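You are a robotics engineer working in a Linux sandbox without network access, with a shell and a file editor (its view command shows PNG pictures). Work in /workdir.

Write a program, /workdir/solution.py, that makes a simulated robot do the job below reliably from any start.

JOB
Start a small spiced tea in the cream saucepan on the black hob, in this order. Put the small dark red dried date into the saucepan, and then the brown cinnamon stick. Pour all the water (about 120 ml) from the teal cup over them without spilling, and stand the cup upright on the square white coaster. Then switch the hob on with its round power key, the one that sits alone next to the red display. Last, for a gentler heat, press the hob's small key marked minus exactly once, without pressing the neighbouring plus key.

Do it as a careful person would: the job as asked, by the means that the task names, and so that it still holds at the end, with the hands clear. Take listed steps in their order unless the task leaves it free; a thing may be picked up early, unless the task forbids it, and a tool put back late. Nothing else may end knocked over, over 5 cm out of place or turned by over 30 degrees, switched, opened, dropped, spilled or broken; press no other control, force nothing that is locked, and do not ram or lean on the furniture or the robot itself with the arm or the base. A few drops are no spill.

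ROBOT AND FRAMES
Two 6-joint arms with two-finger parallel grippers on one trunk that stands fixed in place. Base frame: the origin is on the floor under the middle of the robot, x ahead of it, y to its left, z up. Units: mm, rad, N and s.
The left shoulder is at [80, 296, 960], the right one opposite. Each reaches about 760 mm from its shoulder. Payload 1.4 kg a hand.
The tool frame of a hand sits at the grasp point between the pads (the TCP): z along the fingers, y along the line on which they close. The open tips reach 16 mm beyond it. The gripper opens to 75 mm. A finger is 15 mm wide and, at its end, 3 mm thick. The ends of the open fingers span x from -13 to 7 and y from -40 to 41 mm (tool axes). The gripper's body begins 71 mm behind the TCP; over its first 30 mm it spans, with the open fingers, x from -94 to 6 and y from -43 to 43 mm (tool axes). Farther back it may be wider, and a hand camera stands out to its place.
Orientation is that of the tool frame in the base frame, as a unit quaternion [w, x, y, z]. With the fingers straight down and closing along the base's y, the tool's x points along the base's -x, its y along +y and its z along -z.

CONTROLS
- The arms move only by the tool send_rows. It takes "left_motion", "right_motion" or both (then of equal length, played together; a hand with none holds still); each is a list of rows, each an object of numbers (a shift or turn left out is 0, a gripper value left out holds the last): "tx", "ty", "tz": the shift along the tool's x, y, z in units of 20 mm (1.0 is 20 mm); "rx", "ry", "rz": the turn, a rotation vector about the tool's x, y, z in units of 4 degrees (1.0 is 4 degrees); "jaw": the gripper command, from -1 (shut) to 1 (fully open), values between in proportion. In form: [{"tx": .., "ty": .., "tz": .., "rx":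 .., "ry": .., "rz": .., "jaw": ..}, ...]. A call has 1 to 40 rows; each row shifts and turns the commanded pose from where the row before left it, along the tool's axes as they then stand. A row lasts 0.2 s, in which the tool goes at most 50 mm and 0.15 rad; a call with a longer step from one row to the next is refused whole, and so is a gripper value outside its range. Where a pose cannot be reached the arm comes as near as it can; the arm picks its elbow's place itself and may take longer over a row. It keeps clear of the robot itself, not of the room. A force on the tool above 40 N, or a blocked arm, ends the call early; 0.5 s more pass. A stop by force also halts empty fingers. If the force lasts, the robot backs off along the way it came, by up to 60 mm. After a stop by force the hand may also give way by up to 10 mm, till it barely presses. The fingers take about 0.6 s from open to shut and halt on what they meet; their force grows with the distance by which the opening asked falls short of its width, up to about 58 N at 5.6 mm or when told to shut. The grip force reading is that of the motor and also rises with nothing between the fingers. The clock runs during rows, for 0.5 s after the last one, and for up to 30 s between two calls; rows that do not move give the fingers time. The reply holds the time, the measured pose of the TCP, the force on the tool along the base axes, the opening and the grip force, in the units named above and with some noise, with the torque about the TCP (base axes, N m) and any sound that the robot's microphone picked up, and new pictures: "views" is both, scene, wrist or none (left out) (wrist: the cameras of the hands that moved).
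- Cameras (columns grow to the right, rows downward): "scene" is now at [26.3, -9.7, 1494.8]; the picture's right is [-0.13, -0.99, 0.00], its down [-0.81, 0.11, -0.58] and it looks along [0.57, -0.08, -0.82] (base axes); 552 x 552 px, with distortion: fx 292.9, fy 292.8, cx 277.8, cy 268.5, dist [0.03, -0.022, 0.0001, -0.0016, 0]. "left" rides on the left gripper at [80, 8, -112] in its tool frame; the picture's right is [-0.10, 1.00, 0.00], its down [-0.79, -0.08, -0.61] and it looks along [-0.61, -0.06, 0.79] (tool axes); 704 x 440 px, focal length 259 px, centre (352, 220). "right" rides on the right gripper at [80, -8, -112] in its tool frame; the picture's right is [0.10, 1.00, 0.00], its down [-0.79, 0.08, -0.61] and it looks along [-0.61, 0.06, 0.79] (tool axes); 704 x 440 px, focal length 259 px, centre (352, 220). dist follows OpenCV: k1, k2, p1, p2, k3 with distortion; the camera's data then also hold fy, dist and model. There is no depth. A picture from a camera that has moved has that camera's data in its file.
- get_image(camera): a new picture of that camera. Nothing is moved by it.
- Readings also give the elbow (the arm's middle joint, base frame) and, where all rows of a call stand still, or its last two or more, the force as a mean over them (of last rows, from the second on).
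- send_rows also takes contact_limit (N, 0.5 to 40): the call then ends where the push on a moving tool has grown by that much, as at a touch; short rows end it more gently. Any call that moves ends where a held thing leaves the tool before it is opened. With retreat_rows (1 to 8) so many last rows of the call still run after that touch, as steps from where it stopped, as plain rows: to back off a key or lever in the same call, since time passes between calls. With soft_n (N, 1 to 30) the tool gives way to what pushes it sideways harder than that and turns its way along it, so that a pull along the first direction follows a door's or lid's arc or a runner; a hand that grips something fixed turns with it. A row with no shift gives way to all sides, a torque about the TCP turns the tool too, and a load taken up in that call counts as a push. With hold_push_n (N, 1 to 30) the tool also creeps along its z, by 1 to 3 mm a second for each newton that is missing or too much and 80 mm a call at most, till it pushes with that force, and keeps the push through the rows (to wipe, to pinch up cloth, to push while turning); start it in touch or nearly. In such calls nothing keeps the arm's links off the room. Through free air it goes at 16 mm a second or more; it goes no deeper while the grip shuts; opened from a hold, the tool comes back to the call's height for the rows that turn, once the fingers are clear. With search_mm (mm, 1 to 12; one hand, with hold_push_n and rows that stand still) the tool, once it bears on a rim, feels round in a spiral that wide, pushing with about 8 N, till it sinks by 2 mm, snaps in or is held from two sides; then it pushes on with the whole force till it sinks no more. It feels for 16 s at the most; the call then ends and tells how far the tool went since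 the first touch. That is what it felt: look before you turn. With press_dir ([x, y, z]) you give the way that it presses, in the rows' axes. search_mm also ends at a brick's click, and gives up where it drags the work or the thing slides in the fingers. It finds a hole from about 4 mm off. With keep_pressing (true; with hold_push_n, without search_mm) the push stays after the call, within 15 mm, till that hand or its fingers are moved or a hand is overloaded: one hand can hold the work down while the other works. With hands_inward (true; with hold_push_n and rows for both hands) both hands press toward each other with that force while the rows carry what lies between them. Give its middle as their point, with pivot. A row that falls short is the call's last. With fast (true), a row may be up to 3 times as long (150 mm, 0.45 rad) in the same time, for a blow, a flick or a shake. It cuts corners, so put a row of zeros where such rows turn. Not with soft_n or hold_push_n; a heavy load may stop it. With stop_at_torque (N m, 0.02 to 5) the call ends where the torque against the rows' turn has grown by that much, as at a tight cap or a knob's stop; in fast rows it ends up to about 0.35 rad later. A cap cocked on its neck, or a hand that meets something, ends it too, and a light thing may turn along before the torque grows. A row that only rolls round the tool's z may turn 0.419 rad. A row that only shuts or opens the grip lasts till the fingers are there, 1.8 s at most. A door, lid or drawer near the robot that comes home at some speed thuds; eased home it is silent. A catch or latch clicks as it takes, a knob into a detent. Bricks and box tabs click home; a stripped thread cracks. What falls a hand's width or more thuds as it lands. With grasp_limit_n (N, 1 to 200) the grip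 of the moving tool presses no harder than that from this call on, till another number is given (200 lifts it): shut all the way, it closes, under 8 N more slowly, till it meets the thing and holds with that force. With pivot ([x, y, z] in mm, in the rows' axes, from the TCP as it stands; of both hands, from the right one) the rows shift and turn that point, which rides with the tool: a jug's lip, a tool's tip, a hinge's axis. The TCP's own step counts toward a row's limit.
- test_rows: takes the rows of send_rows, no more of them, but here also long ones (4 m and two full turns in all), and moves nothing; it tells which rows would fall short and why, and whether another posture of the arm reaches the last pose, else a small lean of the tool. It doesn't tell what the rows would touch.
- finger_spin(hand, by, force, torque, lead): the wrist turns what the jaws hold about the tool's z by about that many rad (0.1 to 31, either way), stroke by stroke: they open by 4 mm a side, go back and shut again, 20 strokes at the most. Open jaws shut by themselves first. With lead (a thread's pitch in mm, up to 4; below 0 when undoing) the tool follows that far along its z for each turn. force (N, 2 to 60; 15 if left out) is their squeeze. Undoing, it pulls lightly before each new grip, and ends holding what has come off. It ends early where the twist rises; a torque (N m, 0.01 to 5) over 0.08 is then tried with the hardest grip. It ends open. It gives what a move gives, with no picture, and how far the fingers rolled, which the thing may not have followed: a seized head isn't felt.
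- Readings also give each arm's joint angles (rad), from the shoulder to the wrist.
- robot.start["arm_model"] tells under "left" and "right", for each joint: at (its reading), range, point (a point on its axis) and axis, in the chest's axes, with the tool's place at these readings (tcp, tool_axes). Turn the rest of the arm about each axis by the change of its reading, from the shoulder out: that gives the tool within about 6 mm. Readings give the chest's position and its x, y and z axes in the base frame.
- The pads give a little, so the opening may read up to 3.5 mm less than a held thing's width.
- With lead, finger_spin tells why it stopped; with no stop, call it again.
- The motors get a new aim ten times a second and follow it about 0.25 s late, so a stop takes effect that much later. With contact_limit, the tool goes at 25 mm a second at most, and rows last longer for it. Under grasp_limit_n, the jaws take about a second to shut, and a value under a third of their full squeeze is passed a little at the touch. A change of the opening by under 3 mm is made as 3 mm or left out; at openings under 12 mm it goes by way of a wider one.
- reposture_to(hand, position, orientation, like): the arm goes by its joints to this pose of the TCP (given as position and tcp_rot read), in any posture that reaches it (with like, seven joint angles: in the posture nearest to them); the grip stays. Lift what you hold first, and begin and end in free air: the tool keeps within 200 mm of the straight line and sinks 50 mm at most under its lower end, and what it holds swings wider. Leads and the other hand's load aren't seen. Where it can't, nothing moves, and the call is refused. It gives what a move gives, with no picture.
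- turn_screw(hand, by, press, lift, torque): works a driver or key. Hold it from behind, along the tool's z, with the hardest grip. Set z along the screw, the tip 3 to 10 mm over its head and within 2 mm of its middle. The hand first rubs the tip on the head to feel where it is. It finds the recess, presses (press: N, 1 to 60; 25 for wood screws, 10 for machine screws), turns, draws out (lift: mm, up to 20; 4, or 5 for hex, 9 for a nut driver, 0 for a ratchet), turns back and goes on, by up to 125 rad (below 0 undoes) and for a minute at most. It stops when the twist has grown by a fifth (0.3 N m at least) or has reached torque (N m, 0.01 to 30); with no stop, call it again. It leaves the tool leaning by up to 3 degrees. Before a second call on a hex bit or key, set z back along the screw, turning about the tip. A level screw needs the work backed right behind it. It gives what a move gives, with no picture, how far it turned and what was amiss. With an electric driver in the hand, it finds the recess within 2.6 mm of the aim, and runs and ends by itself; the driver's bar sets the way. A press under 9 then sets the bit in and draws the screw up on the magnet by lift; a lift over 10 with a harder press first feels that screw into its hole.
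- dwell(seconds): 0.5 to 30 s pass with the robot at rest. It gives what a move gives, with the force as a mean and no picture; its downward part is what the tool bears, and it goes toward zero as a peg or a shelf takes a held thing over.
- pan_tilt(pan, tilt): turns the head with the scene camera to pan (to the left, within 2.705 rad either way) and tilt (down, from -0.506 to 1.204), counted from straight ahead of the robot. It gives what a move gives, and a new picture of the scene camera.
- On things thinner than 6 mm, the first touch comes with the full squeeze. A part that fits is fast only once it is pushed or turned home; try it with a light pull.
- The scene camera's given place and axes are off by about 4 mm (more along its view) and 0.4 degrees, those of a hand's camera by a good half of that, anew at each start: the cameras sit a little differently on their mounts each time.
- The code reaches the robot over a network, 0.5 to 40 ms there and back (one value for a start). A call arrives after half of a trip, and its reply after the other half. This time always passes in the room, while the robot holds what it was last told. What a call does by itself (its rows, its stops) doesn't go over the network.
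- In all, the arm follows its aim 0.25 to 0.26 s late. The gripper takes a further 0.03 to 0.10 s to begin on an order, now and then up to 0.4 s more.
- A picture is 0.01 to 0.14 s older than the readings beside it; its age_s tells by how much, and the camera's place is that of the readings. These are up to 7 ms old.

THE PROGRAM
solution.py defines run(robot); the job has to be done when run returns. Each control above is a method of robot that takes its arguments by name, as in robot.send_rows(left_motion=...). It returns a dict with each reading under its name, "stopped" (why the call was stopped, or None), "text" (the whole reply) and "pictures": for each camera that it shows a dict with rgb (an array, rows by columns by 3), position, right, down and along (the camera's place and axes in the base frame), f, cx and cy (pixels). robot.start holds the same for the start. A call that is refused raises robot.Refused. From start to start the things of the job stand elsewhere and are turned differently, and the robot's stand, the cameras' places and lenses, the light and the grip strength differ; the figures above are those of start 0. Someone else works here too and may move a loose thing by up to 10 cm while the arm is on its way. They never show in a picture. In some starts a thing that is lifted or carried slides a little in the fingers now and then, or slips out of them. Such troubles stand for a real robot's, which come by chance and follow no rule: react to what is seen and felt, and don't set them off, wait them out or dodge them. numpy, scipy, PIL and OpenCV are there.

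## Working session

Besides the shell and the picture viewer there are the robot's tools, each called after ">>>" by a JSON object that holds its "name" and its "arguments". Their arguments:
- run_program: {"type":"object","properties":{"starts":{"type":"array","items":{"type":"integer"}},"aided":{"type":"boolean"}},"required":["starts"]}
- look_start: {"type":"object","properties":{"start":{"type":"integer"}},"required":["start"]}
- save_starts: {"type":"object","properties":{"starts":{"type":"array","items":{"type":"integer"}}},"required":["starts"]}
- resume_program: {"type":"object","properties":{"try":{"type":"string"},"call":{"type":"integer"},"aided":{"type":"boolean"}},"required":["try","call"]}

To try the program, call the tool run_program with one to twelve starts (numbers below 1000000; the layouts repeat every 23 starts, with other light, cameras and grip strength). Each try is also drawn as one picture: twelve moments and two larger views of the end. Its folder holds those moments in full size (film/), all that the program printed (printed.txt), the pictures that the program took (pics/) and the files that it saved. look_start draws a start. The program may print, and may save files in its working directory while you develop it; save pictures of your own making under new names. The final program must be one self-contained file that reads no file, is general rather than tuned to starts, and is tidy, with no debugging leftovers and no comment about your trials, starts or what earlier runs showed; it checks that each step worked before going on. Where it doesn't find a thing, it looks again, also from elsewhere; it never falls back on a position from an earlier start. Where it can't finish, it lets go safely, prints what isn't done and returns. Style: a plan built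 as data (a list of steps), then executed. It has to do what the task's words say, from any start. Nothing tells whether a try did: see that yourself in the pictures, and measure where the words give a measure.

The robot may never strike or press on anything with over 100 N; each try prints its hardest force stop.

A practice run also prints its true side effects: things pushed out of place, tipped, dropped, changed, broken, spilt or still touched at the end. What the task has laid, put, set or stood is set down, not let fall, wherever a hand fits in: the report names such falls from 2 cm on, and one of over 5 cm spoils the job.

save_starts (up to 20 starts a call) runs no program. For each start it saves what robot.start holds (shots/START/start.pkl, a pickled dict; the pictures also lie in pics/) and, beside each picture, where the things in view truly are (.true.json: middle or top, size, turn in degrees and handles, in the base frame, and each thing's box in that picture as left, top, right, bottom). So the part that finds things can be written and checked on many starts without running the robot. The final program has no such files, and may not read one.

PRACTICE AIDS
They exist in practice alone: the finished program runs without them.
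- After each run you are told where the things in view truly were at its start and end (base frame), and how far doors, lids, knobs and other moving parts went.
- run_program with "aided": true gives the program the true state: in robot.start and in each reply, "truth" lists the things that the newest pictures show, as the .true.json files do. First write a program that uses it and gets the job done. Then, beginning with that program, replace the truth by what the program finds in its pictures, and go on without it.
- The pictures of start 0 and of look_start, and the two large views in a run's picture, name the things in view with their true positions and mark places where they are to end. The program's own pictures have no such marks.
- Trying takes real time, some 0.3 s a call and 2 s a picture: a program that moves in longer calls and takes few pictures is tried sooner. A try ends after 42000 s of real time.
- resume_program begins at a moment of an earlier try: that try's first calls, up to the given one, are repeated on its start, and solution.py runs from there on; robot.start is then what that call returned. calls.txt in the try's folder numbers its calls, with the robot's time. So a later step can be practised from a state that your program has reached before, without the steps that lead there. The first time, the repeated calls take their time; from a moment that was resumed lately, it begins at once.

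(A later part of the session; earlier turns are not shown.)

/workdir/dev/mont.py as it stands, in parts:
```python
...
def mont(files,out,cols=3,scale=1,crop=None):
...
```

>>> {"name": "run_program", "arguments": {"starts": [100,101,102,103,104,105,106,107,108,109,110,111], "aided": false}}

```text
start 100: the program ran to its end; ended at 249 s after 119 calls; force stops 0; side effects: none; picture: runs/028_start100/film.png
truly, at the start (base frame, mm): dried jujube middle [352.0, 155.0, 749.0], turned -134.0 degrees; saucepan middle [691.0, 39.0, 832.0], turned -25.0 degrees; cinnamon quill middle [308.0, 90.0, 746.0], turned 111.0 degrees; tooth mug middle [437.0, 266.0, 790.0], turned -54.0 degrees; blank coaster middle [291.0, 239.0, 742.0], turned 32.0 degrees; hob power key middle [601.0, -163.0, 788.0], slid to -0.0 (shut 0.0, open 2.0); hob minus key middle [460.0, -21.0, 788.0], slid to -0.0 (shut 0.0, open 2.0); hob plus key middle [495.0, -57.0, 788.0], slid to -0.0 (shut 0.0, open 2.0); electric kettle middle [342.0, 395.0, 848.0], turned -120.0 degrees; kettle lid middle [355.0, 416.0, 944.0], turned to -0.0 degrees (shut 0.0, open 82.0); kettle switch middle [304.0, 329.0, 778.0], turned to 0.0 degrees (shut 0.0, open 14.0); kettle base middle [357.0, 421.0, 751.0], turned -120.0 degrees; water jug middle [600.0, 333.0, 860.0], turned -45.0 degrees; kettle base cord middle [505.0, 514.0, 760.0]; kettle base plug middle [577.0, 535.0, 840.0], turned -45.0 degrees; chopstick middle [407.0, 202.0, 607.0], turned 45.0 degrees
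truly, at the end (base frame, mm): saucepan middle [691.0, 39.0, 832.0], turned -25.0 degrees; tooth mug middle [291.0, 239.0, 794.0], turned -35.0 degrees; blank coaster middle [291.0, 239.0, 742.0], turned 32.0 degrees; hob power key middle [601.0, -163.0, 788.0], slid to -0.0 (shut 0.0, open 2.0); hob minus key middle [460.0, -21.0, 788.0], slid to -0.0 (shut 0.0, open 2.0); hob plus key middle [495.0, -57.0, 788.0], slid to -0.0 (shut 0.0, open 2.0); kettle lid middle [355.0, 416.0, 944.0], turned to -0.0 degrees (shut 0.0, open 82.0); electric kettle middle [342.0, 395.0, 848.0], turned -120.0 degrees; kettle switch middle [304.0, 329.0, 778.0], turned to 0.0 degrees (shut 0.0, open 14.0); kettle base middle [357.0, 421.0, 751.0], turned -120.0 degrees
truly, parts that move: hob power key slides from 0 (shut) to 2 (open) mm: -0 at the start, -0 to -0 on the way, -0 at the end; hob minus key slides from 0 (shut) to 2 (open) mm: -0 at the start, -0 to -0 on the way, -0 at the end; hob plus key slides from 0 (shut) to 2 (open) mm: -0 at the start, -0 to -0 on the way, -0 at the end; kettle lid turns from 0 (shut) to 82 (open) degrees: -0 at the start, -0 to -0 on the way, -0 at the end; kettle switch turns from 0 (shut) to 14 (open) degrees: 0 at the start, 0 to 0 on the way, 0 at the end; kitchen desk cutlery tray slides from 0 (shut) to 257 (open) mm: -0 at the start, -0 to -0 on the way, -0 at the end; air fryer temperature dial turns from 0 (shut) to 270 (open) degrees: 0 at the start, 0 to 0 on the way, 0 at the end; air fryer timer dial turns from 0 (shut) to 270 (open) degrees: 0 at the start, 0 to 0 on the way, 0 at the end
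The tea is started.

start 101: the program ran to its end; ended at 258 s after 117 calls; force stops 0; side effects: none; picture: runs/028_start101/film.png
truly, at the start (base frame, mm): dried jujube middle [511.0, 85.0, 749.0], turned 170.0 degrees; saucepan middle [726.0, 3.0, 832.0], turned -25.0 degrees; cinnamon quill middle [323.0, 60.0, 746.0], turned -14.0 degrees; tooth mug middle [561.0, 182.0, 790.0], turned 43.0 degrees; blank coaster middle [426.0, 120.0, 742.0], turned -154.0 degrees; hob power key middle [636.0, -198.0, 788.0], slid to -0.0 (shut 0.0, open 2.0); hob minus key middle [495.0, -57.0, 788.0], slid to -0.0 (shut 0.0, open 2.0); hob plus key middle [530.0, -92.0, 788.0], slid to -0.0 (shut 0.0, open 2.0); kettle switch middle [339.0, 294.0, 778.0], turned to 0.0 degrees (shut 0.0, open 14.0); electric kettle middle [378.0, 360.0, 848.0], turned -120.0 degrees; kettle lid middle [390.0, 381.0, 944.0], turned to -0.0 degrees (shut 0.0, open 82.0); kettle base middle [392.0, 385.0, 751.0], turned -120.0 degrees; water jug middle [635.0, 298.0, 860.0], turned -45.0 degrees; chopstick middle [385.0, 223.0, 607.0], turned 45.0 degrees; chopstick middle [400.0, 209.0, 607.0], turned 45.0 degrees; chopstick middle [414.0, 194.0, 607.0], turned 45.0 degrees
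truly, at the end (base frame, mm): dried jujube middle [657.0, 33.0, 801.0], turned -126.0 degrees; saucepan middle [726.0, 3.0, 832.0], turned -25.0 degrees; cinnamon quill middle [636.0, -2.0, 798.0], turned 92.0 degrees; tooth mug middle [428.0, 121.0, 794.0], turned 51.0 degrees; blank coaster middle [426.0, 120.0, 742.0], turned -154.0 degrees; hob power key middle [636.0, -198.0, 788.0], slid to -0.0 (shut 0.0, open 2.0); hob minus key middle [495.0, -57.0, 788.0], slid to -0.0 (shut 0.0, open 2.0); hob plus key middle [530.0, -92.0, 788.0], slid to -0.0 (shut 0.0, open 2.0); kettle lid middle [390.0, 381.0, 944.0], turned to -0.0 degrees (shut 0.0, open 82.0); electric kettle middle [378.0, 360.0, 848.0], turned -120.0 degrees
truly, parts that move: hob power key slides from 0 (shut) to 2 (open) mm: -0 at the start, -0 to -0 on the way, -0 at the end; hob minus key slides from 0 (shut) to 2 (open) mm: -0 at the start, -0 to -0 on the way, -0 at the end; hob plus key slides from 0 (shut) to 2 (open) mm: -0 at the start, -0 to -0 on the way, -0 at the end; kettle switch turns from 0 (shut) to 14 (open) degrees: 0 at the start, 0 to 0 on the way, 0 at the end; kettle lid turns from 0 (shut) to 82 (open) degrees: -0 at the start, -0 to -0 on the way, -0 at the end; kitchen desk cutlery tray slides from 0 (shut) to 257 (open) mm: -0 at the start, -0 to -0 on the way, -0 at the end; air fryer temperature dial turns from 0 (shut) to 270 (open) degrees: 0 at the start, 0 to 0 on the way, 0 at the end; air fryer timer dial turns from 0 (shut) to 270 (open) degrees: 0 at the start, 0 to 0 on the way, 0 at the end
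The tea is started.

start 102: the program ran to its end; ended at 252 s after 117 calls; force stops 0; side effects: none; picture: runs/028_start102/film.png
truly, at the start (base frame, mm): dried jujube middle [460.0, 114.0, 749.0], turned 52.0 degrees; saucepan middle [726.0, 3.0, 832.0], turned -25.0 degrees; cinnamon quill middle [469.0, 30.0, 746.0], turned -44.0 degrees; tooth mug middle [481.0, 231.0, 790.0], turned 2.0 degrees; blank coaster middle [350.0, 63.0, 742.0], turned -92.0 degrees; hob power key middle [636.0, -198.0, 788.0], slid to -0.0 (shut 0.0, open 2.0); hob minus key middle [495.0, -57.0, 788.0], slid to -0.0 (shut 0.0, open 2.0); hob plus key middle [530.0, -92.0, 788.0], slid to -0.0 (shut 0.0, open 2.0); kettle switch middle [339.0, 294.0, 778.0], turned to 0.0 degrees (shut 0.0, open 14.0); electric kettle middle [378.0, 360.0, 848.0], turned -120.0 degrees; kettle lid middle [390.0, 381.0, 944.0], turned to -0.0 degrees (shut 0.0, open 82.0); kettle base middle [392.0, 385.0, 751.0], turned -120.0 degrees; water jug middle [635.0, 298.0, 860.0], turned -45.0 degrees; chopstick middle [385.0, 223.0, 607.0], turned 45.0 degrees; chopstick middle [400.0, 209.0, 607.0], turned 45.0 degrees; chopstick middle [371.0, 237.0, 607.0], turned 45.0 degrees
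truly, at the end (base frame, mm): saucepan middle [726.0, 3.0, 832.0], turned -25.0 degrees; tooth mug middle [351.0, 63.0, 794.0], turned -13.0 degrees; blank coaster middle [350.0, 63.0, 742.0], turned -92.0 degrees; hob power key middle [636.0, -198.0, 788.0], slid to -0.0 (shut 0.0, open 2.0); hob minus key middle [495.0, -57.0, 788.0], slid to -0.0 (shut 0.0, open 2.0); hob plus key middle [530.0, -92.0, 788.0], slid to -0.0 (shut 0.0, open 2.0); kettle lid middle [390.0, 381.0, 944.0], turned to -0.0 degrees (shut 0.0, open 82.0); electric kettle middle [378.0, 360.0, 848.0], turned -120.0 degrees
truly, parts that move: hob power key slides from 0 (shut) to 2 (open) mm: -0 at the start, -0 to -0 on the way, -0 at the end; hob minus key slides from 0 (shut) to 2 (open) mm: -0 at the start, -0 to -0 on the way, -0 at the end; hob plus key slides from 0 (shut) to 2 (open) mm: -0 at the start, -0 to -0 on the way, -0 at the end; kettle switch turns from 0 (shut) to 14 (open) degrees: 0 at the start, 0 to 0 on the way, 0 at the end; kettle lid turns from 0 (shut) to 82 (open) degrees: -0 at the start, -0 to -0 on the way, -0 at the end; kitchen desk cutlery tray slides from 0 (shut) to 257 (open) mm: -0 at the start, -0 to -0 on the way, -0 at the end; air fryer temperature dial turns from 0 (shut) to 270 (open) degrees: 0 at the start, 0 to 0 on the way, 0 at the end; air fryer timer dial turns from 0 (shut) to 270 (open) degrees: 0 at the start, 0 to 0 on the way, 0 at the end
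The tea is started.

start 103: the program ran to its end; ended at 273 s after 129 calls; force stops 0; side effects: none; picture: runs/028_start103/film.png
truly, at the start (base frame, mm): dried jujube middle [501.0, 133.0, 749.0], turned -171.0 degrees; saucepan middle [761.0, -32.0, 832.0], turned -25.0 degrees; cinnamon quill middle [421.0, -29.0, 746.0], turned 20.0 degrees; tooth mug middle [585.0, 168.0, 790.0], turned 94.0 degrees; blank coaster middle [368.0, 115.0, 742.0], turned 5.0 degrees; hob power key middle [672.0, -233.0, 788.0], slid to -0.0 (shut 0.0, open 2.0); hob minus key middle [530.0, -92.0, 788.0], slid to -0.0 (shut 0.0, open 2.0); hob plus key middle [566.0, -127.0, 788.0], slid to -0.0 (shut 0.0, open 2.0); electric kettle middle [413.0, 324.0, 848.0], turned -120.0 degrees; kettle switch middle [375.0, 258.0, 778.0], turned to 0.0 degrees (shut 0.0, open 14.0); water jug middle [671.0, 263.0, 860.0], turned -45.0 degrees; kettle base middle [428.0, 350.0, 751.0], turned -120.0 degrees; chopstick middle [449.0, 159.0, 607.0], turned 45.0 degrees; chopstick middle [435.0, 173.0, 607.0], turned 45.0 degrees; chopstick middle [463.0, 145.0, 607.0], turned 45.0 degrees; chopstick middle [421.0, 187.0, 607.0], turned 45.0 degrees
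truly, at the end (base frame, mm): saucepan middle [761.0, -32.0, 832.0], turned -25.0 degrees; tooth mug middle [369.0, 114.0, 794.0], turned 81.0 degrees; blank coaster middle [368.0, 115.0, 742.0], turned 5.0 degrees; hob power key middle [672.0, -233.0, 788.0], slid to -0.0 (shut 0.0, open 2.0); hob minus key middle [530.0, -92.0, 788.0], slid to -0.0 (shut 0.0, open 2.0); hob plus key middle [566.0, -127.0, 788.0], slid to -0.0 (shut 0.0, open 2.0); kettle lid middle [426.0, 345.0, 944.0], turned to -0.0 degrees (shut 0.0, open 82.0); electric kettle middle [413.0, 324.0, 848.0], turned -120.0 degrees
truly, parts that move: hob power key slides from 0 (shut) to 2 (open) mm: -0 at the start, -0 to -0 on the way, -0 at the end; hob minus key slides from 0 (shut) to 2 (open) mm: -0 at the start, -0 to -0 on the way, -0 at the end; hob plus key slides from 0 (shut) to 2 (open) mm: -0 at the start, -0 to -0 on the way, -0 at the end; kettle switch turns from 0 (shut) to 14 (open) degrees: 0 at the start, 0 to 0 on the way, 0 at the end; kettle lid turns from 0 (shut) to 82 (open) degrees: -0 at the start, -0 to -0 on the way, -0 at the end; kitchen desk cutlery tray slides from 0 (shut) to 257 (open) mm: -0 at the start, -0 to -0 on the way, -0 at the end; air fryer temperature dial turns from 0 (shut) to 270 (open) degrees: 0 at the start, 0 to 0 on the way, 0 at the end; air fryer timer dial turns from 0 (shut) to 270 (open) degrees: 0 at the start, 0 to 0 on the way, 0 at the end
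The tea is started.

start 104: the program ran to its end; ended at 259 s after 114 calls; force stops 0; side effects: none; picture: runs/028_start104/film.png
truly, at the start (base frame, mm): dried jujube middle [412.0, 67.0, 749.0], turned 64.0 degrees; saucepan middle [726.0, 3.0, 832.0], turned -25.0 degrees; cinnamon quill middle [481.0, 49.0, 746.0], turned -70.0 degrees; tooth mug middle [508.0, 172.0, 790.0], turned 101.0 degrees; blank coaster middle [301.0, 221.0, 742.0], turned -111.0 degrees; hob power key middle [636.0, -198.0, 788.0], slid to -0.0 (shut 0.0, open 2.0); hob minus key middle [495.0, -57.0, 788.0], slid to -0.0 (shut 0.0, open 2.0); hob plus key middle [530.0, -92.0, 788.0], slid to -0.0 (shut 0.0, open 2.0); kettle switch middle [339.0, 294.0, 778.0], turned to 0.0 degrees (shut 0.0, open 14.0); electric kettle middle [378.0, 360.0, 848.0], turned -120.0 degrees; kettle lid middle [390.0, 381.0, 944.0], turned to -0.0 degrees (shut 0.0, open 82.0); kettle base middle [392.0, 385.0, 751.0], turned -120.0 degrees; water jug middle [635.0, 298.0, 860.0], turned -45.0 degrees; chopstick middle [414.0, 194.0, 607.0], turned 45.0 degrees; chopstick middle [428.0, 180.0, 607.0], turned 45.0 degrees; chopstick middle [442.0, 166.0, 607.0], turned 45.0 degrees
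truly, at the end (base frame, mm): saucepan middle [726.0, 3.0, 832.0], turned -25.0 degrees; tooth mug middle [300.0, 223.0, 794.0], turned 142.0 degrees; blank coaster middle [301.0, 221.0, 742.0], turned -111.0 degrees; hob power key middle [636.0, -198.0, 788.0], slid to -0.0 (shut 0.0, open 2.0); hob minus key middle [495.0, -57.0, 788.0], slid to -0.0 (shut 0.0, open 2.0); hob plus key middle [530.0, -92.0, 788.0], slid to -0.0 (shut 0.0, open 2.0); kettle lid middle [390.0, 381.0, 944.0], turned to -0.0 degrees (shut 0.0, open 82.0); electric kettle middle [378.0, 360.0, 848.0], turned -120.0 degrees
truly, parts that move: hob power key slides from 0 (shut) to 2 (open) mm: -0 at the start, -0 to -0 on the way, -0 at the end; hob minus key slides from 0 (shut) to 2 (open) mm: -0 at the start, -0 to -0 on the way, -0 at the end; hob plus key slides from 0 (shut) to 2 (open) mm: -0 at the start, -0 to -0 on the way, -0 at the end; kettle switch turns from 0 (shut) to 14 (open) degrees: 0 at the start, 0 to 0 on the way, 0 at the end; kettle lid turns from 0 (shut) to 82 (open) degrees: -0 at the start, -0 to -0 on the way, -0 at the end; kitchen desk cutlery tray slides from 0 (shut) to 257 (open) mm: -0 at the start, -0 to -0 on the way, -0 at the end; air fryer temperature dial turns from 0 (shut) to 270 (open) degrees: 0 at the start, 0 to 0 on the way, 0 at the end; air fryer timer dial turns from 0 (shut) to 270 (open) degrees: 0 at the start, 0 to 0 on the way, 0 at the end
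The tea is started.

start 105: the program ran to its end; ended at 270 s after 124 calls; force stops 0; side effects: none; picture: runs/028_start105/film.png
truly, at the start (base frame, mm): dried jujube middle [409.0, 51.0, 749.0], turned -38.0 degrees; saucepan middle [726.0, 3.0, 832.0], turned -25.0 degrees; cinnamon quill middle [491.0, 123.0, 746.0], turned 45.0 degrees; tooth mug middle [561.0, 194.0, 790.0], turned -144.0 degrees; blank coaster middle [303.0, 224.0, 742.0], turned 64.0 degrees; hob power key middle [636.0, -198.0, 788.0], slid to -0.0 (shut 0.0, open 2.0); hob minus key middle [495.0, -57.0, 788.0], slid to -0.0 (shut 0.0, open 2.0); hob plus key middle [530.0, -92.0, 788.0], slid to -0.0 (shut 0.0, open 2.0); kettle switch middle [339.0, 294.0, 778.0], turned to 0.0 degrees (shut 0.0, open 14.0); electric kettle middle [378.0, 360.0, 848.0], turned -120.0 degrees; kettle lid middle [390.0, 381.0, 944.0], turned to -0.0 degrees (shut 0.0, open 82.0); kettle base middle [392.0, 385.0, 751.0], turned -120.0 degrees; water jug middle [635.0, 298.0, 860.0], turned -45.0 degrees; chopstick middle [385.0, 223.0, 607.0], turned 45.0 degrees; chopstick middle [400.0, 209.0, 607.0], turned 45.0 degrees; chopstick middle [371.0, 237.0, 607.0], turned 45.0 degrees
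truly, at the end (base frame, mm): saucepan middle [726.0, 3.0, 832.0], turned -25.0 degrees; tooth mug middle [304.0, 225.0, 794.0], turned -110.0 degrees; blank coaster middle [303.0, 224.0, 742.0], turned 64.0 degrees; hob power key middle [636.0, -198.0, 788.0], slid to -0.0 (shut 0.0, open 2.0); hob minus key middle [495.0, -57.0, 788.0], slid to -0.0 (shut 0.0, open 2.0); hob plus key middle [530.0, -92.0, 788.0], slid to -0.0 (shut 0.0, open 2.0); kettle lid middle [390.0, 381.0, 944.0], turned to -0.0 degrees (shut 0.0, open 82.0); electric kettle middle [378.0, 360.0, 848.0], turned -120.0 degrees
truly, parts that move: hob power key slides from 0 (shut) to 2 (open) mm: -0 at the start, -0 to -0 on the way, -0 at the end; hob minus key slides from 0 (shut) to 2 (open) mm: -0 at the start, -0 to -0 on the way, -0 at the end; hob plus key slides from 0 (shut) to 2 (open) mm: -0 at the start, -0 to -0 on the way, -0 at the end; kettle switch turns from 0 (shut) to 14 (open) degrees: 0 at the start, 0 to 0 on the way, 0 at the end; kettle lid turns from 0 (shut) to 82 (open) degrees: -0 at the start, -0 to -0 on the way, -0 at the end; kitchen desk cutlery tray slides from 0 (shut) to 257 (open) mm: -0 at the start, -0 to -0 on the way, -0 at the end; air fryer temperature dial turns from 0 (shut) to 270 (open) degrees: 0 at the start, 0 to 0 on the way, 0 at the end; air fryer timer dial turns from 0 (shut) to 270 (open) degrees: 0 at the start, 0 to 0 on the way, 0 at the end
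The tea is started.

start 106: the program ran to its end; ended at 259 s after 125 calls; force stops 0; side effects: none; picture: runs/028_start106/film.png
truly, at the start (base frame, mm): dried jujube middle [465.0, 70.0, 749.0], turned -16.0 degrees; saucepan middle [726.0, 3.0, 832.0], turned -25.0 degrees; cinnamon quill middle [373.0, 25.0, 746.0], turned -143.0 degrees; tooth mug middle [515.0, 187.0, 790.0], turned -44.0 degrees; blank coaster middle [327.0, 192.0, 742.0], turned 138.0 degrees; hob power key middle [636.0, -198.0, 788.0], slid to -0.0 (shut 0.0, open 2.0); hob minus key middle [495.0, -57.0, 788.0], slid to -0.0 (shut 0.0, open 2.0); hob plus key middle [530.0, -92.0, 788.0], slid to -0.0 (shut 0.0, open 2.0); kettle switch middle [339.0, 294.0, 778.0], turned to 0.0 degrees (shut 0.0, open 14.0); electric kettle middle [378.0, 360.0, 848.0], turned -120.0 degrees; kettle lid middle [390.0, 381.0, 944.0], turned to -0.0 degrees (shut 0.0, open 82.0); kettle base middle [392.0, 385.0, 751.0], turned -120.0 degrees; water jug middle [635.0, 298.0, 860.0], turned -45.0 degrees; chopstick middle [400.0, 209.0, 607.0], turned 45.0 degrees; chopstick middle [414.0, 194.0, 607.0], turned 45.0 degrees; chopstick middle [428.0, 180.0, 607.0], turned 45.0 degrees
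truly, at the end (base frame, mm): saucepan middle [726.0, 3.0, 832.0], turned -25.0 degrees; tooth mug middle [327.0, 194.0, 794.0], turned -30.0 degrees; blank coaster middle [327.0, 192.0, 742.0], turned 138.0 degrees; hob power key middle [636.0, -198.0, 788.0], slid to -0.0 (shut 0.0, open 2.0); hob minus key middle [495.0, -57.0, 788.0], slid to -0.0 (shut 0.0, open 2.0); hob plus key middle [530.0, -92.0, 788.0], slid to -0.0 (shut 0.0, open 2.0); kettle lid middle [390.0, 381.0, 944.0], turned to -0.0 degrees (shut 0.0, open 82.0); electric kettle middle [378.0, 360.0, 848.0], turned -120.0 degrees
truly, parts that move: hob power key slides from 0 (shut) to 2 (open) mm: -0 at the start, -0 to -0 on the way, -0 at the end; hob minus key slides from 0 (shut) to 2 (open) mm: -0 at the start, -0 to -0 on the way, -0 at the end; hob plus key slides from 0 (shut) to 2 (open) mm: -0 at the start, -0 to -0 on the way, -0 at the end; kettle switch turns from 0 (shut) to 14 (open) degrees: 0 at the start, 0 to 0 on the way, 0 at the end; kettle lid turns from 0 (shut) to 82 (open) degrees: -0 at the start, -0 to -0 on the way, -0 at the end; kitchen desk cutlery tray slides from 0 (shut) to 257 (open) mm: -0 at the start, -0 to -0 on the way, -0 at the end; air fryer temperature dial turns from 0 (shut) to 270 (open) degrees: 0 at the start, 0 to 0 on the way, 0 at the end; air fryer timer dial turns from 0 (shut) to 270 (open) degrees: 0 at the start, 0 to 0 on the way, 0 at the end
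The tea is started.

start 107: the program ran to its end; ended at 250 s after 117 calls; force stops 0; side effects: none; picture: runs/028_start107/film.png
truly, at the start (base frame, mm): dried jujube middle [460.0, 17.0, 749.0], turned 42.0 degrees; saucepan middle [761.0, 39.0, 832.0], turned -25.0 degrees; cinnamon quill middle [461.0, 109.0, 746.0], turned -25.0 degrees; tooth mug middle [518.0, 198.0, 790.0], turned -172.0 degrees; blank coaster middle [321.0, 216.0, 742.0], turned 174.0 degrees; hob power key middle [672.0, -163.0, 788.0], slid to -0.0 (shut 0.0, open 2.0); hob minus key middle [530.0, -21.0, 788.0], slid to -0.0 (shut 0.0, open 2.0); hob plus key middle [566.0, -57.0, 788.0], slid to -0.0 (shut 0.0, open 2.0); kettle switch middle [375.0, 329.0, 778.0], turned to 0.0 degrees (shut 0.0, open 14.0); electric kettle middle [413.0, 395.0, 848.0], turned -120.0 degrees; kettle lid middle [426.0, 416.0, 944.0], turned to -0.0 degrees (shut 0.0, open 82.0); kettle base middle [428.0, 421.0, 751.0], turned -120.0 degrees; chopstick middle [435.0, 244.0, 607.0], turned 45.0 degrees; chopstick middle [449.0, 230.0, 607.0], turned 45.0 degrees; chopstick middle [463.0, 216.0, 607.0], turned 45.0 degrees; chopstick middle [477.0, 202.0, 607.0], turned 45.0 degrees
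truly, at the end (base frame, mm): saucepan middle [761.0, 39.0, 832.0], turned -25.0 degrees; tooth mug middle [319.0, 220.0, 794.0], turned -134.0 degrees; blank coaster middle [321.0, 216.0, 742.0], turned 174.0 degrees; hob power key middle [672.0, -163.0, 788.0], slid to -0.0 (shut 0.0, open 2.0); hob minus key middle [530.0, -21.0, 788.0], slid to -0.0 (shut 0.0, open 2.0); hob plus key middle [566.0, -57.0, 788.0], slid to -0.0 (shut 0.0, open 2.0); kettle lid middle [426.0, 416.0, 944.0], turned to -0.0 degrees (shut 0.0, open 82.0); electric kettle middle [413.0, 395.0, 848.0], turned -120.0 degrees
truly, parts that move: hob power key slides from 0 (shut) to 2 (open) mm: -0 at the start, -0 to -0 on the way, -0 at the end; hob minus key slides from 0 (shut) to 2 (open) mm: -0 at the start, -0 to -0 on the way, -0 at the end; hob plus key slides from 0 (shut) to 2 (open) mm: -0 at the start, -0 to -0 on the way, -0 at the end; kettle switch turns from 0 (shut) to 14 (open) degrees: 0 at the start, 0 to 0 on the way, 0 at the end; kettle lid turns from 0 (shut) to 82 (open) degrees: -0 at the start, -0 to -0 on the way, -0 at the end; kitchen desk cutlery tray slides from 0 (shut) to 257 (open) mm: -0 at the start, -0 to -0 on the way, -0 at the end; air fryer timer dial turns from 0 (shut) to 270 (open) degrees: 0 at the start, 0 to 0 on the way, 0 at the end; air fryer temperature dial turns from 0 (shut) to 270 (open) degrees: 0 at the start, 0 to 0 on the way, 0 at the end
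The tea is started.

start 108: the program ran to its end; ended at 286 s after 134 calls; force stops 0; side effects: none; picture: runs/028_start108/film.png
truly, at the start (base frame, mm): dried jujube middle [516.0, 52.0, 749.0], turned -108.0 degrees; saucepan middle [797.0, 3.0, 832.0], turned -25.0 degrees; cinnamon quill middle [462.0, 28.0, 746.0], turned -121.0 degrees; tooth mug middle [523.0, 146.0, 790.0], turned -125.0 degrees; blank coaster middle [389.0, 100.0, 742.0], turned 136.0 degrees; hob power key middle [707.0, -198.0, 788.0], slid to -0.0 (shut 0.0, open 2.0); hob minus key middle [566.0, -57.0, 788.0], slid to -0.0 (shut 0.0, open 2.0); hob plus key middle [601.0, -92.0, 788.0], slid to -0.0 (shut 0.0, open 2.0); kettle switch middle [410.0, 294.0, 778.0], turned to 0.0 degrees (shut 0.0, open 14.0); electric kettle middle [448.0, 360.0, 848.0], turned -120.0 degrees; kettle lid middle [461.0, 381.0, 944.0], turned to -0.0 degrees (shut 0.0, open 82.0); kettle base middle [463.0, 385.0, 751.0], turned -120.0 degrees; chopstick middle [442.0, 237.0, 607.0], turned 45.0 degrees; chopstick middle [456.0, 223.0, 607.0], turned 45.0 degrees; chopstick middle [470.0, 209.0, 607.0], turned 45.0 degrees; chopstick middle [484.0, 194.0, 607.0], turned 45.0 degrees
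truly, at the end (base frame, mm): saucepan middle [797.0, 3.0, 832.0], turned -25.0 degrees; tooth mug middle [388.0, 100.0, 794.0], turned -119.0 degrees; blank coaster middle [389.0, 100.0, 742.0], turned 136.0 degrees; hob minus key middle [566.0, -57.0, 788.0], slid to -0.0 (shut 0.0, open 2.0); hob plus key middle [601.0, -92.0, 788.0], slid to -0.0 (shut 0.0, open 2.0); kettle lid middle [461.0, 381.0, 944.0], turned to -0.0 degrees (shut 0.0, open 82.0)
truly, parts that move: hob power key slides from 0 (shut) to 2 (open) mm: -0 at the start, -0 to -0 on the way, -0 at the end; hob minus key slides from 0 (shut) to 2 (open) mm: -0 at the start, -0 to -0 on the way, -0 at the end; hob plus key slides from 0 (shut) to 2 (open) mm: -0 at the start, -0 to -0 on the way, -0 at the end; kettle switch turns from 0 (shut) to 14 (open) degrees: 0 at the start, 0 to 0 on the way, 0 at the end; kettle lid turns from 0 (shut) to 82 (open) degrees: -0 at the start, -0 to -0 on the way, -0 at the end; kitchen desk cutlery tray slides from 0 (shut) to 257 (open) mm: -0 at the start, -0 to -0 on the way, -0 at the end; air fryer timer dial turns from 0 (shut) to 270 (open) degrees: 0 at the start, 0 to 0 on the way, 0 at the end; air fryer temperature dial turns from 0 (shut) to 270 (open) degrees: 0 at the start, 0 to 0 on the way, 0 at the end
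The tea is started.

start 109: the program ran to its end; ended at 273 s after 122 calls; force stops 0; side effects: none; picture: runs/028_start109/film.png
truly, at the start (base frame, mm): dried jujube middle [361.0, -256.0, 749.0], turned -97.0 degrees; saucepan middle [466.0, -461.0, 832.0], turned -70.0 degrees; cinnamon quill middle [234.0, -116.0, 746.0], turned 121.0 degrees; tooth mug middle [378.0, -159.0, 790.0], turned -58.0 degrees; blank coaster middle [230.0, -10.0, 742.0], turned 4.0 degrees; hob minus key middle [260.0, -340.0, 788.0], slid to -0.0 (shut 0.0, open 2.0); hob plus key middle [260.0, -390.0, 788.0], slid to -0.0 (shut 0.0, open 2.0); induction hob middle [400.0, -440.0, 764.0], turned -90.0 degrees; water jug middle [610.0, -189.0, 860.0], turned -90.0 degrees; kettle lid middle [495.0, 43.0, 944.0], turned to -0.0 degrees (shut 0.0, open 82.0); electric kettle middle [471.0, 37.0, 848.0], turned -165.0 degrees; kettle switch middle [398.0, 18.0, 778.0], turned to 0.0 degrees (shut 0.0, open 14.0); kettle base middle [500.0, 45.0, 751.0], turned -165.0 degrees; soy sauce bottle middle [700.0, -420.0, 825.0], turned -90.0 degrees; induction hob cord middle [709.0, -220.0, 1014.0]; fish sauce bottle middle [700.0, -490.0, 870.0], turned -90.0 degrees
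truly, at the end (base frame, mm): saucepan middle [466.0, -461.0, 832.0], turned -70.0 degrees; tooth mug middle [228.0, -11.0, 794.0], turned 121.0 degrees; blank coaster middle [230.0, -10.0, 742.0], turned 4.0 degrees; hob power key middle [260.0, -540.0, 788.0], slid to -0.0 (shut 0.0, open 2.0); hob minus key middle [260.0, -340.0, 788.0], slid to -0.0 (shut 0.0, open 2.0); hob plus key middle [260.0, -390.0, 788.0], slid to -0.0 (shut 0.0, open 2.0); air fryer timer dial middle [391.0, -894.0, 1020.0], turned to 0.0 degrees (shut 0.0, open 270.0); induction hob middle [400.0, -440.0, 764.0], turned -90.0 degrees; air fryer temperature dial middle [470.0, -852.0, 1020.0], turned to 0.0 degrees (shut 0.0, open 270.0)
truly, parts that move: hob minus key slides from 0 (shut) to 2 (open) mm: -0 at the start, -0 to -0 on the way, -0 at the end; hob plus key slides from 0 (shut) to 2 (open) mm: -0 at the start, -0 to -0 on the way, -0 at the end; kettle lid turns from 0 (shut) to 82 (open) degrees: -0 at the start, -0 to -0 on the way, -0 at the end; kettle switch turns from 0 (shut) to 14 (open) degrees: 0 at the start, 0 to 0 on the way, 0 at the end; air fryer timer dial turns from 0 (shut) to 270 (open) degrees: 0 at the start, 0 to 0 on the way, 0 at the end; hob power key slides from 0 (shut) to 2 (open) mm: -0 at the start, -0 to -0 on the way, -0 at the end; air fryer temperature dial turns from 0 (shut) to 270 (open) degrees: 0 at the start, 0 to 0 on the way, 0 at the end; air fryer basket slides from 0 (shut) to 115 (open) mm: 0 at the start, 0 to 0 on the way, 0 at the end
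The tea is started.

start 110: the program ran to its end; ended at 246 s after 114 calls; force stops 0; side effects: none; picture: runs/028_start110/film.png
truly, at the start (base frame, mm): dried jujube middle [419.0, 176.0, 749.0], turned -63.0 degrees; saucepan middle [726.0, 3.0, 832.0], turned -25.0 degrees; cinnamon quill middle [427.0, 65.0, 746.0], turned -54.0 degrees; tooth mug middle [501.0, 238.0, 790.0], turned -151.0 degrees; blank coaster middle [317.0, 157.0, 742.0], turned -167.0 degrees; hob power key middle [636.0, -198.0, 788.0], slid to -0.0 (shut 0.0, open 2.0); hob minus key middle [495.0, -57.0, 788.0], slid to -0.0 (shut 0.0, open 2.0); hob plus key middle [530.0, -92.0, 788.0], slid to -0.0 (shut 0.0, open 2.0); kettle switch middle [339.0, 294.0, 778.0], turned to 0.0 degrees (shut 0.0, open 14.0); electric kettle middle [378.0, 360.0, 848.0], turned -120.0 degrees; kettle lid middle [390.0, 381.0, 944.0], turned to -0.0 degrees (shut 0.0, open 82.0); kettle base middle [392.0, 385.0, 751.0], turned -120.0 degrees; water jug middle [635.0, 298.0, 860.0], turned -45.0 degrees; chopstick middle [385.0, 223.0, 607.0], turned 45.0 degrees; chopstick middle [400.0, 209.0, 607.0], turned 45.0 degrees; chopstick middle [414.0, 194.0, 607.0], turned 45.0 degrees
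truly, at the end (base frame, mm): saucepan middle [726.0, 3.0, 832.0], turned -25.0 degrees; tooth mug middle [317.0, 158.0, 794.0], turned -145.0 degrees; blank coaster middle [317.0, 157.0, 742.0], turned -167.0 degrees; hob power key middle [636.0, -198.0, 788.0], slid to -0.0 (shut 0.0, open 2.0); hob minus key middle [495.0, -57.0, 788.0], slid to -0.0 (shut 0.0, open 2.0); hob plus key middle [530.0, -92.0, 788.0], slid to -0.0 (shut 0.0, open 2.0); kettle lid middle [390.0, 381.0, 944.0], turned to -0.0 degrees (shut 0.0, open 82.0); electric kettle middle [378.0, 360.0, 848.0], turned -120.0 degrees
truly, parts that move: hob power key slides from 0 (shut) to 2 (open) mm: -0 at the start, -0 to -0 on the way, -0 at the end; hob minus key slides from 0 (shut) to 2 (open) mm: -0 at the start, -0 to -0 on the way, -0 at the end; hob plus key slides from 0 (shut) to 2 (open) mm: -0 at the start, -0 to -0 on the way, -0 at the end; kettle switch turns from 0 (shut) to 14 (open) degrees: 0 at the start, 0 to 0 on the way, 0 at the end; kettle lid turns from 0 (shut) to 82 (open) degrees: -0 at the start, -0 to -0 on the way, -0 at the end; kitchen desk cutlery tray slides from 0 (shut) to 257 (open) mm: -0 at the start, -0 to -0 on the way, -0 at the end; air fryer temperature dial turns from 0 (shut) to 270 (open) degrees: 0 at the start, 0 to 0 on the way, 0 at the end; air fryer timer dial turns from 0 (shut) to 270 (open) degrees: 0 at the start, 0 to 0 on the way, 0 at the end
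The tea is started.

start 111: the program ran to its end; ended at 277 s after 133 calls; force stops 0; side effects: none; picture: runs/028_start111/film.png
truly, at the start (base frame, mm): dried jujube middle [521.0, 118.0, 749.0], turned 86.0 degrees; saucepan middle [761.0, 39.0, 832.0], turned -25.0 degrees; cinnamon quill middle [465.0, 30.0, 746.0], turned -76.0 degrees; tooth mug middle [560.0, 222.0, 790.0], turned -67.0 degrees; blank coaster middle [402.0, 93.0, 742.0], turned -114.0 degrees; hob power key middle [672.0, -163.0, 788.0], slid to -0.0 (shut 0.0, open 2.0); hob minus key middle [530.0, -21.0, 788.0], slid to -0.0 (shut 0.0, open 2.0); hob plus key middle [566.0, -57.0, 788.0], slid to -0.0 (shut 0.0, open 2.0); kettle switch middle [375.0, 329.0, 778.0], turned to 0.0 degrees (shut 0.0, open 14.0); electric kettle middle [413.0, 395.0, 848.0], turned -120.0 degrees; kettle lid middle [426.0, 416.0, 944.0], turned to -0.0 degrees (shut 0.0, open 82.0); kettle base middle [428.0, 421.0, 751.0], turned -120.0 degrees; chopstick middle [421.0, 258.0, 607.0], turned 45.0 degrees; chopstick middle [435.0, 244.0, 607.0], turned 45.0 degrees; chopstick middle [407.0, 272.0, 607.0], turned 45.0 degrees; chopstick middle [449.0, 230.0, 607.0], turned 45.0 degrees
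truly, at the end (base frame, mm): saucepan middle [761.0, 39.0, 832.0], turned -25.0 degrees; tooth mug middle [402.0, 94.0, 794.0], turned -77.0 degrees; blank coaster middle [402.0, 93.0, 742.0], turned -114.0 degrees; hob power key middle [672.0, -163.0, 788.0], slid to -0.0 (shut 0.0, open 2.0); hob minus key middle [530.0, -21.0, 788.0], slid to -0.0 (shut 0.0, open 2.0); hob plus key middle [566.0, -57.0, 788.0], slid to -0.0 (shut 0.0, open 2.0); kettle lid middle [426.0, 416.0, 944.0], turned to -0.0 degrees (shut 0.0, open 82.0); electric kettle middle [413.0, 395.0, 848.0], turned -120.0 degrees
truly, parts that move: hob power key slides from 0 (shut) to 2 (open) mm: -0 at the start, -0 to -0 on the way, -0 at the end; hob minus key slides from 0 (shut) to 2 (open) mm: -0 at the start, -0 to -0 on the way, -0 at the end; hob plus key slides from 0 (shut) to 2 (open) mm: -0 at the start, -0 to -0 on the way, -0 at the end; kettle switch turns from 0 (shut) to 14 (open) degrees: 0 at the start, 0 to 0 on the way, 0 at the end; kettle lid turns from 0 (shut) to 82 (open) degrees: -0 at the start, -0 to -0 on the way, -0 at the end; kitchen desk cutlery tray slides from 0 (shut) to 257 (open) mm: -0 at the start, -0 to -0 on the way, -0 at the end; air fryer timer dial turns from 0 (shut) to 270 (open) degrees: 0 at the start, 0 to 0 on the way, 0 at the end; air fryer temperature dial turns from 0 (shut) to 270 (open) degrees: 0 at the start, 0 to 0 on the way, 0 at the end
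The tea is started.
```

```bash
cd /workdir; md5sum solution.py; wc -l solution.py; ls runs | tail -20; cat dev/last.py; cat dev/mont.py; ls runs/028_start100 runs/028_start100/pics | head -120
```

```text
b74f4b3d5c651b77b9e54b40c8e562c0  solution.py
1840 solution.py
026_start60
026_start63
027_start61
027_start72
027_start74
027_start83
027_start85
027_start86
028_start100
028_start101
028_start102
028_start103
028_start104
028_start105
028_start106
028_start107
028_start108
028_start109
028_start110
028_start111
"""last.py RUNS: montage of the last wrist picture (display) and the empty cup and the pan, from the program's pictures"""
import sys,glob,cv2,numpy as np,os
rows=[]
for r in sys.argv[1:]:
    fs=sorted(f for f in glob.glob(r+'/pics/*.png') if 'scene' not in f)
    ims=[cv2.imread(f)[0:300,150:550] for f in (fs[-5],fs[-1])]
    im=cv2.resize(np.hstack(ims),None,fx=0.6,fy=0.6,interpolation=cv2.INTER_AREA)
    cv2.putText(im,os.path.basename(r),(2,14),0,0.5,(0,255,255),1); rows.append(im)
while len(rows)%3: rows.append(rows[0]*0)
cv2.imwrite('/workdir/view/m.jpg',np.vstack([np.hstack(rows[i:i+3]) for i in range(0,len(rows),3)]))
import sys,cv2,numpy as np
def mont(files,out,cols=3,scale=1,crop=None):
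    ims=[]
    for f in files:
        im=cv2.imread(f) if isinstance(f,str) else f
        if crop: im=im[crop[1]:crop[3],crop[0]:crop[2]]
        if scale!=1: im=cv2.resize(im,None,fx=scale,fy=scale,interpolation=cv2.INTER_CUBIC if scale>1 else cv2.INTER_AREA)
        im=im.copy()
        if isinstance(f,str): cv2.putText(im,f[-34:],(3,14),0,0.45,(0,255,255),1)
        ims.append(im)
    h=max(i.shape[0] for i in ims); w=max(i.shape[1] for i in ims)
    rows=(len(ims)+cols-1)//cols
    M=np.zeros((rows*h,cols*w,3),np.uint8)
    for k,i in enumerate(ims): M[k//cols*h:k//cols*h+i.shape[0],k%cols*w:k%cols*w+i.shape[1]]=i
    cv2.imwrite(out,M)
if __name__=='__main__':
    mont(sys.argv[4:],sys.argv[1],int(sys.argv[2]),float(sys.argv[3]))
runs/028_start100:
calls.txt
film
film.png
pics
printed.txt
solution.py

runs/028_start100/pics:
000_left.json
000_left.png
000_right.json
000_right.png
000_scene.json
000_scene.png
007_scene.json
007_scene.png
008_scene.json
008_scene.png
009_scene.json
009_scene.png
012_left.json
012_left.png
015_left.json
015_left.png
019_left.json
019_left.png
021_left.json
021_left.png
027_left.json
027_left.png
030_left.json
030_left.png
032_left.json
032_left.png
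043_left.json
043_left.png
047_left.json
047_left.png
049_left.json
049_left.png
055_left.json
055_left.png
058_left.json
058_left.png
060_left.json
060_left.png
070_left.json
070_left.png
074_left.json
074_left.png
076_left.json
076_left.png
078_left.json
078_left.png
083_left.json
083_left.png
086_left.json
086_left.png
087_scene.json
087_scene.png
096_left.json
096_left.png
099_left.json
099_left.png
101_left.json
101_left.png
102_scene.json
102_scene.png
107_left.json
107_left.png
108_left.json
108_left.png
112_right.json
112_right.png
115_right.json
115_right.png
120_right.json
120_right.png
123_right.json
123_right.png
126_right.json
126_right.png
129_right.json
129_right.png
134_right.json
134_right.png
138_right.json
138_right.png
141_right.json
141_right.png
144_right.json
144_right.png
```

```bash
cd /workdir; python3 dev/last.py runs/028_start1{00..11}; for s in runs/028_start1{00..11}; do echo $s $(cmp $s/solution.py solution.py && echo same) "$(cat $s/printed.txt | head -5)"; done
```

```text
runs/028_start100 same The tea is started.
runs/028_start101 same The tea is started.
runs/028_start102 same The tea is started.
runs/028_start103 same The tea is started.
runs/028_start104 same The tea is started.
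runs/028_start105 same The tea is started.
runs/028_start106 same The tea is started.
runs/028_start107 same The tea is started.
runs/028_start108 same The tea is started.
runs/028_start109 same The tea is started.
runs/028_start110 same The tea is started.
runs/028_start111 same The tea is started.
```

View /workdir/view/m.jpg

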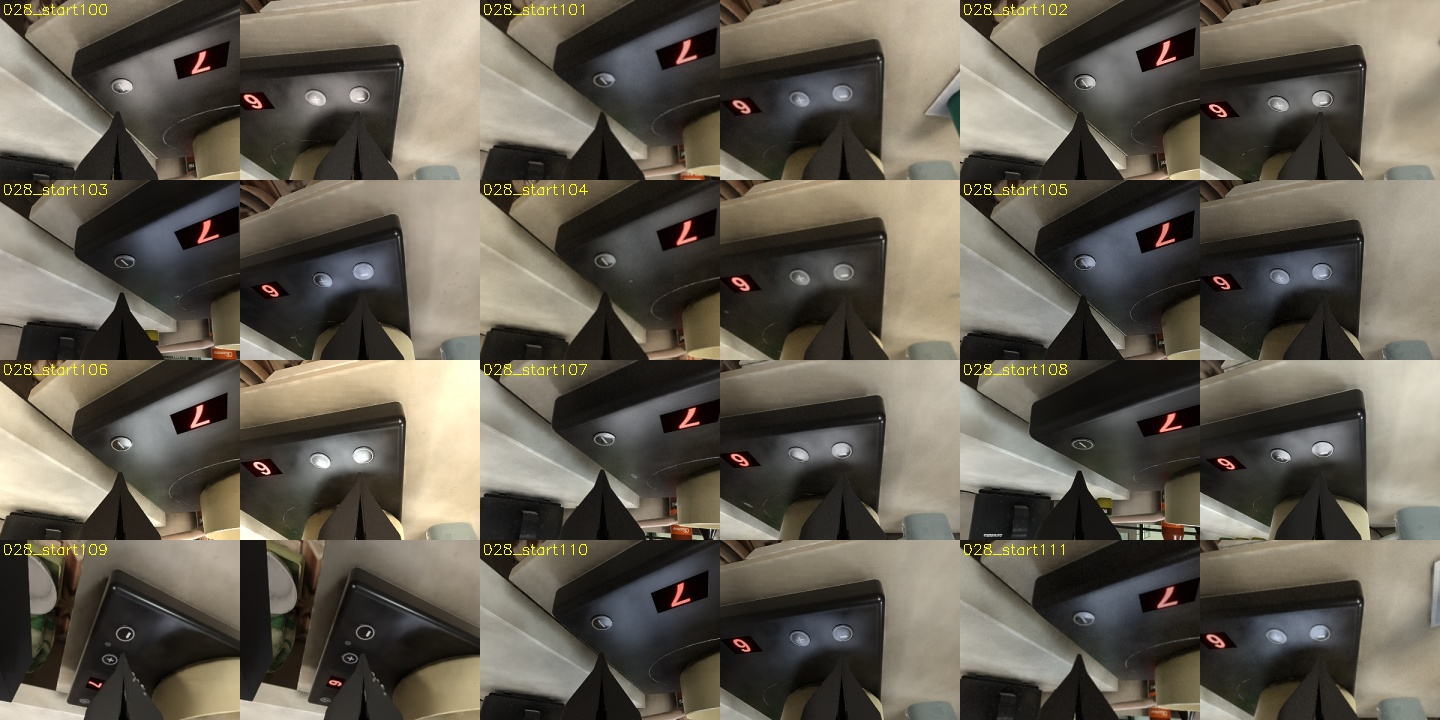

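```bash
cd /workdir; ls runs/028_start109/pics/*.png | tail -12; python3 - <<'E'
import glob,sys
sys.path.insert(0,'dev')
from mont import mont
fs=sorted(f for f in glob.glob('runs/028_start109/pics/*.png') if 'scene' not in f)
mont(fs[-6:],'view/a.jpg',3,1.6,crop=(200,30,480,300))
E
cat runs/028_start100/calls.txt | cut -c1-110 | sed -n 70,115p; ls runs/028_start100/film
```

```text
runs/028_start109/pics/118_right.png
runs/028_start109/pics/120_right.png
runs/028_start109/pics/122_right.png
runs/028_start109/pics/125_right.png
runs/028_start109/pics/131_right.png
runs/028_start109/pics/133_right.png
runs/028_start109/pics/135_right.png
runs/028_start109/pics/139_right.png
runs/028_start109/pics/142_right.png
runs/028_start109/pics/144_right.png
runs/028_start109/pics/146_right.png
runs/028_start109/pics/149_right.png
70 152.2 s send_rows
71 156.7 s dwell
72 165.2 s send_rows
73 166.1 s send_rows
74 166.8 s send_rows
75 174.5 s send_rows
76 175.3 s send_rows
77 178.7 s send_rows
78 179.4 s send_rows
79 180.3 s send_rows
80 182.1 s send_rows
81 183.4 s send_rows
82 185.0 s send_rows
83 187.3 s send_rows
84 188.0 s send_rows
85 188.9 s send_rows
86 197.2 s send_rows
87 202.5 s send_rows
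88 203.2 s send_rows
89 208.1 s send_rows
90 208.8 s send_rows
91 210.4 s send_rows
92 212.9 s send_rows
93 213.8 s send_rows
94 214.7 s send_rows
95 215.4 s send_rows
96 216.7 s send_rows
97 217.6 s send_rows
98 218.3 s send_rows
99 219.4 s send_rows
100 220.2 s send_rows
101 221.5 s send_rows
102 224.2 s send_rows
103 224.9 s send_rows
104 226.7 s send_rows
105 227.6 s send_rows
106 229.7 s send_rows
107 230.6 s send_rows
108 231.3 s send_rows
109 232.7 s send_rows
110 233.6 s send_rows
111 234.3 s send_rows
112 235.5 s send_rows
113 236.4 s send_rows
114 237.1 s send_rows
115 238.5 s send_rows
00_0s.png
01_11s.png
02_19s.png
03_35s.png
04_59s.png
05_77s.png
06_109s.png
07_137s.png
08_157s.png
09_180s.png
10_219s.png
11_249s.png
```

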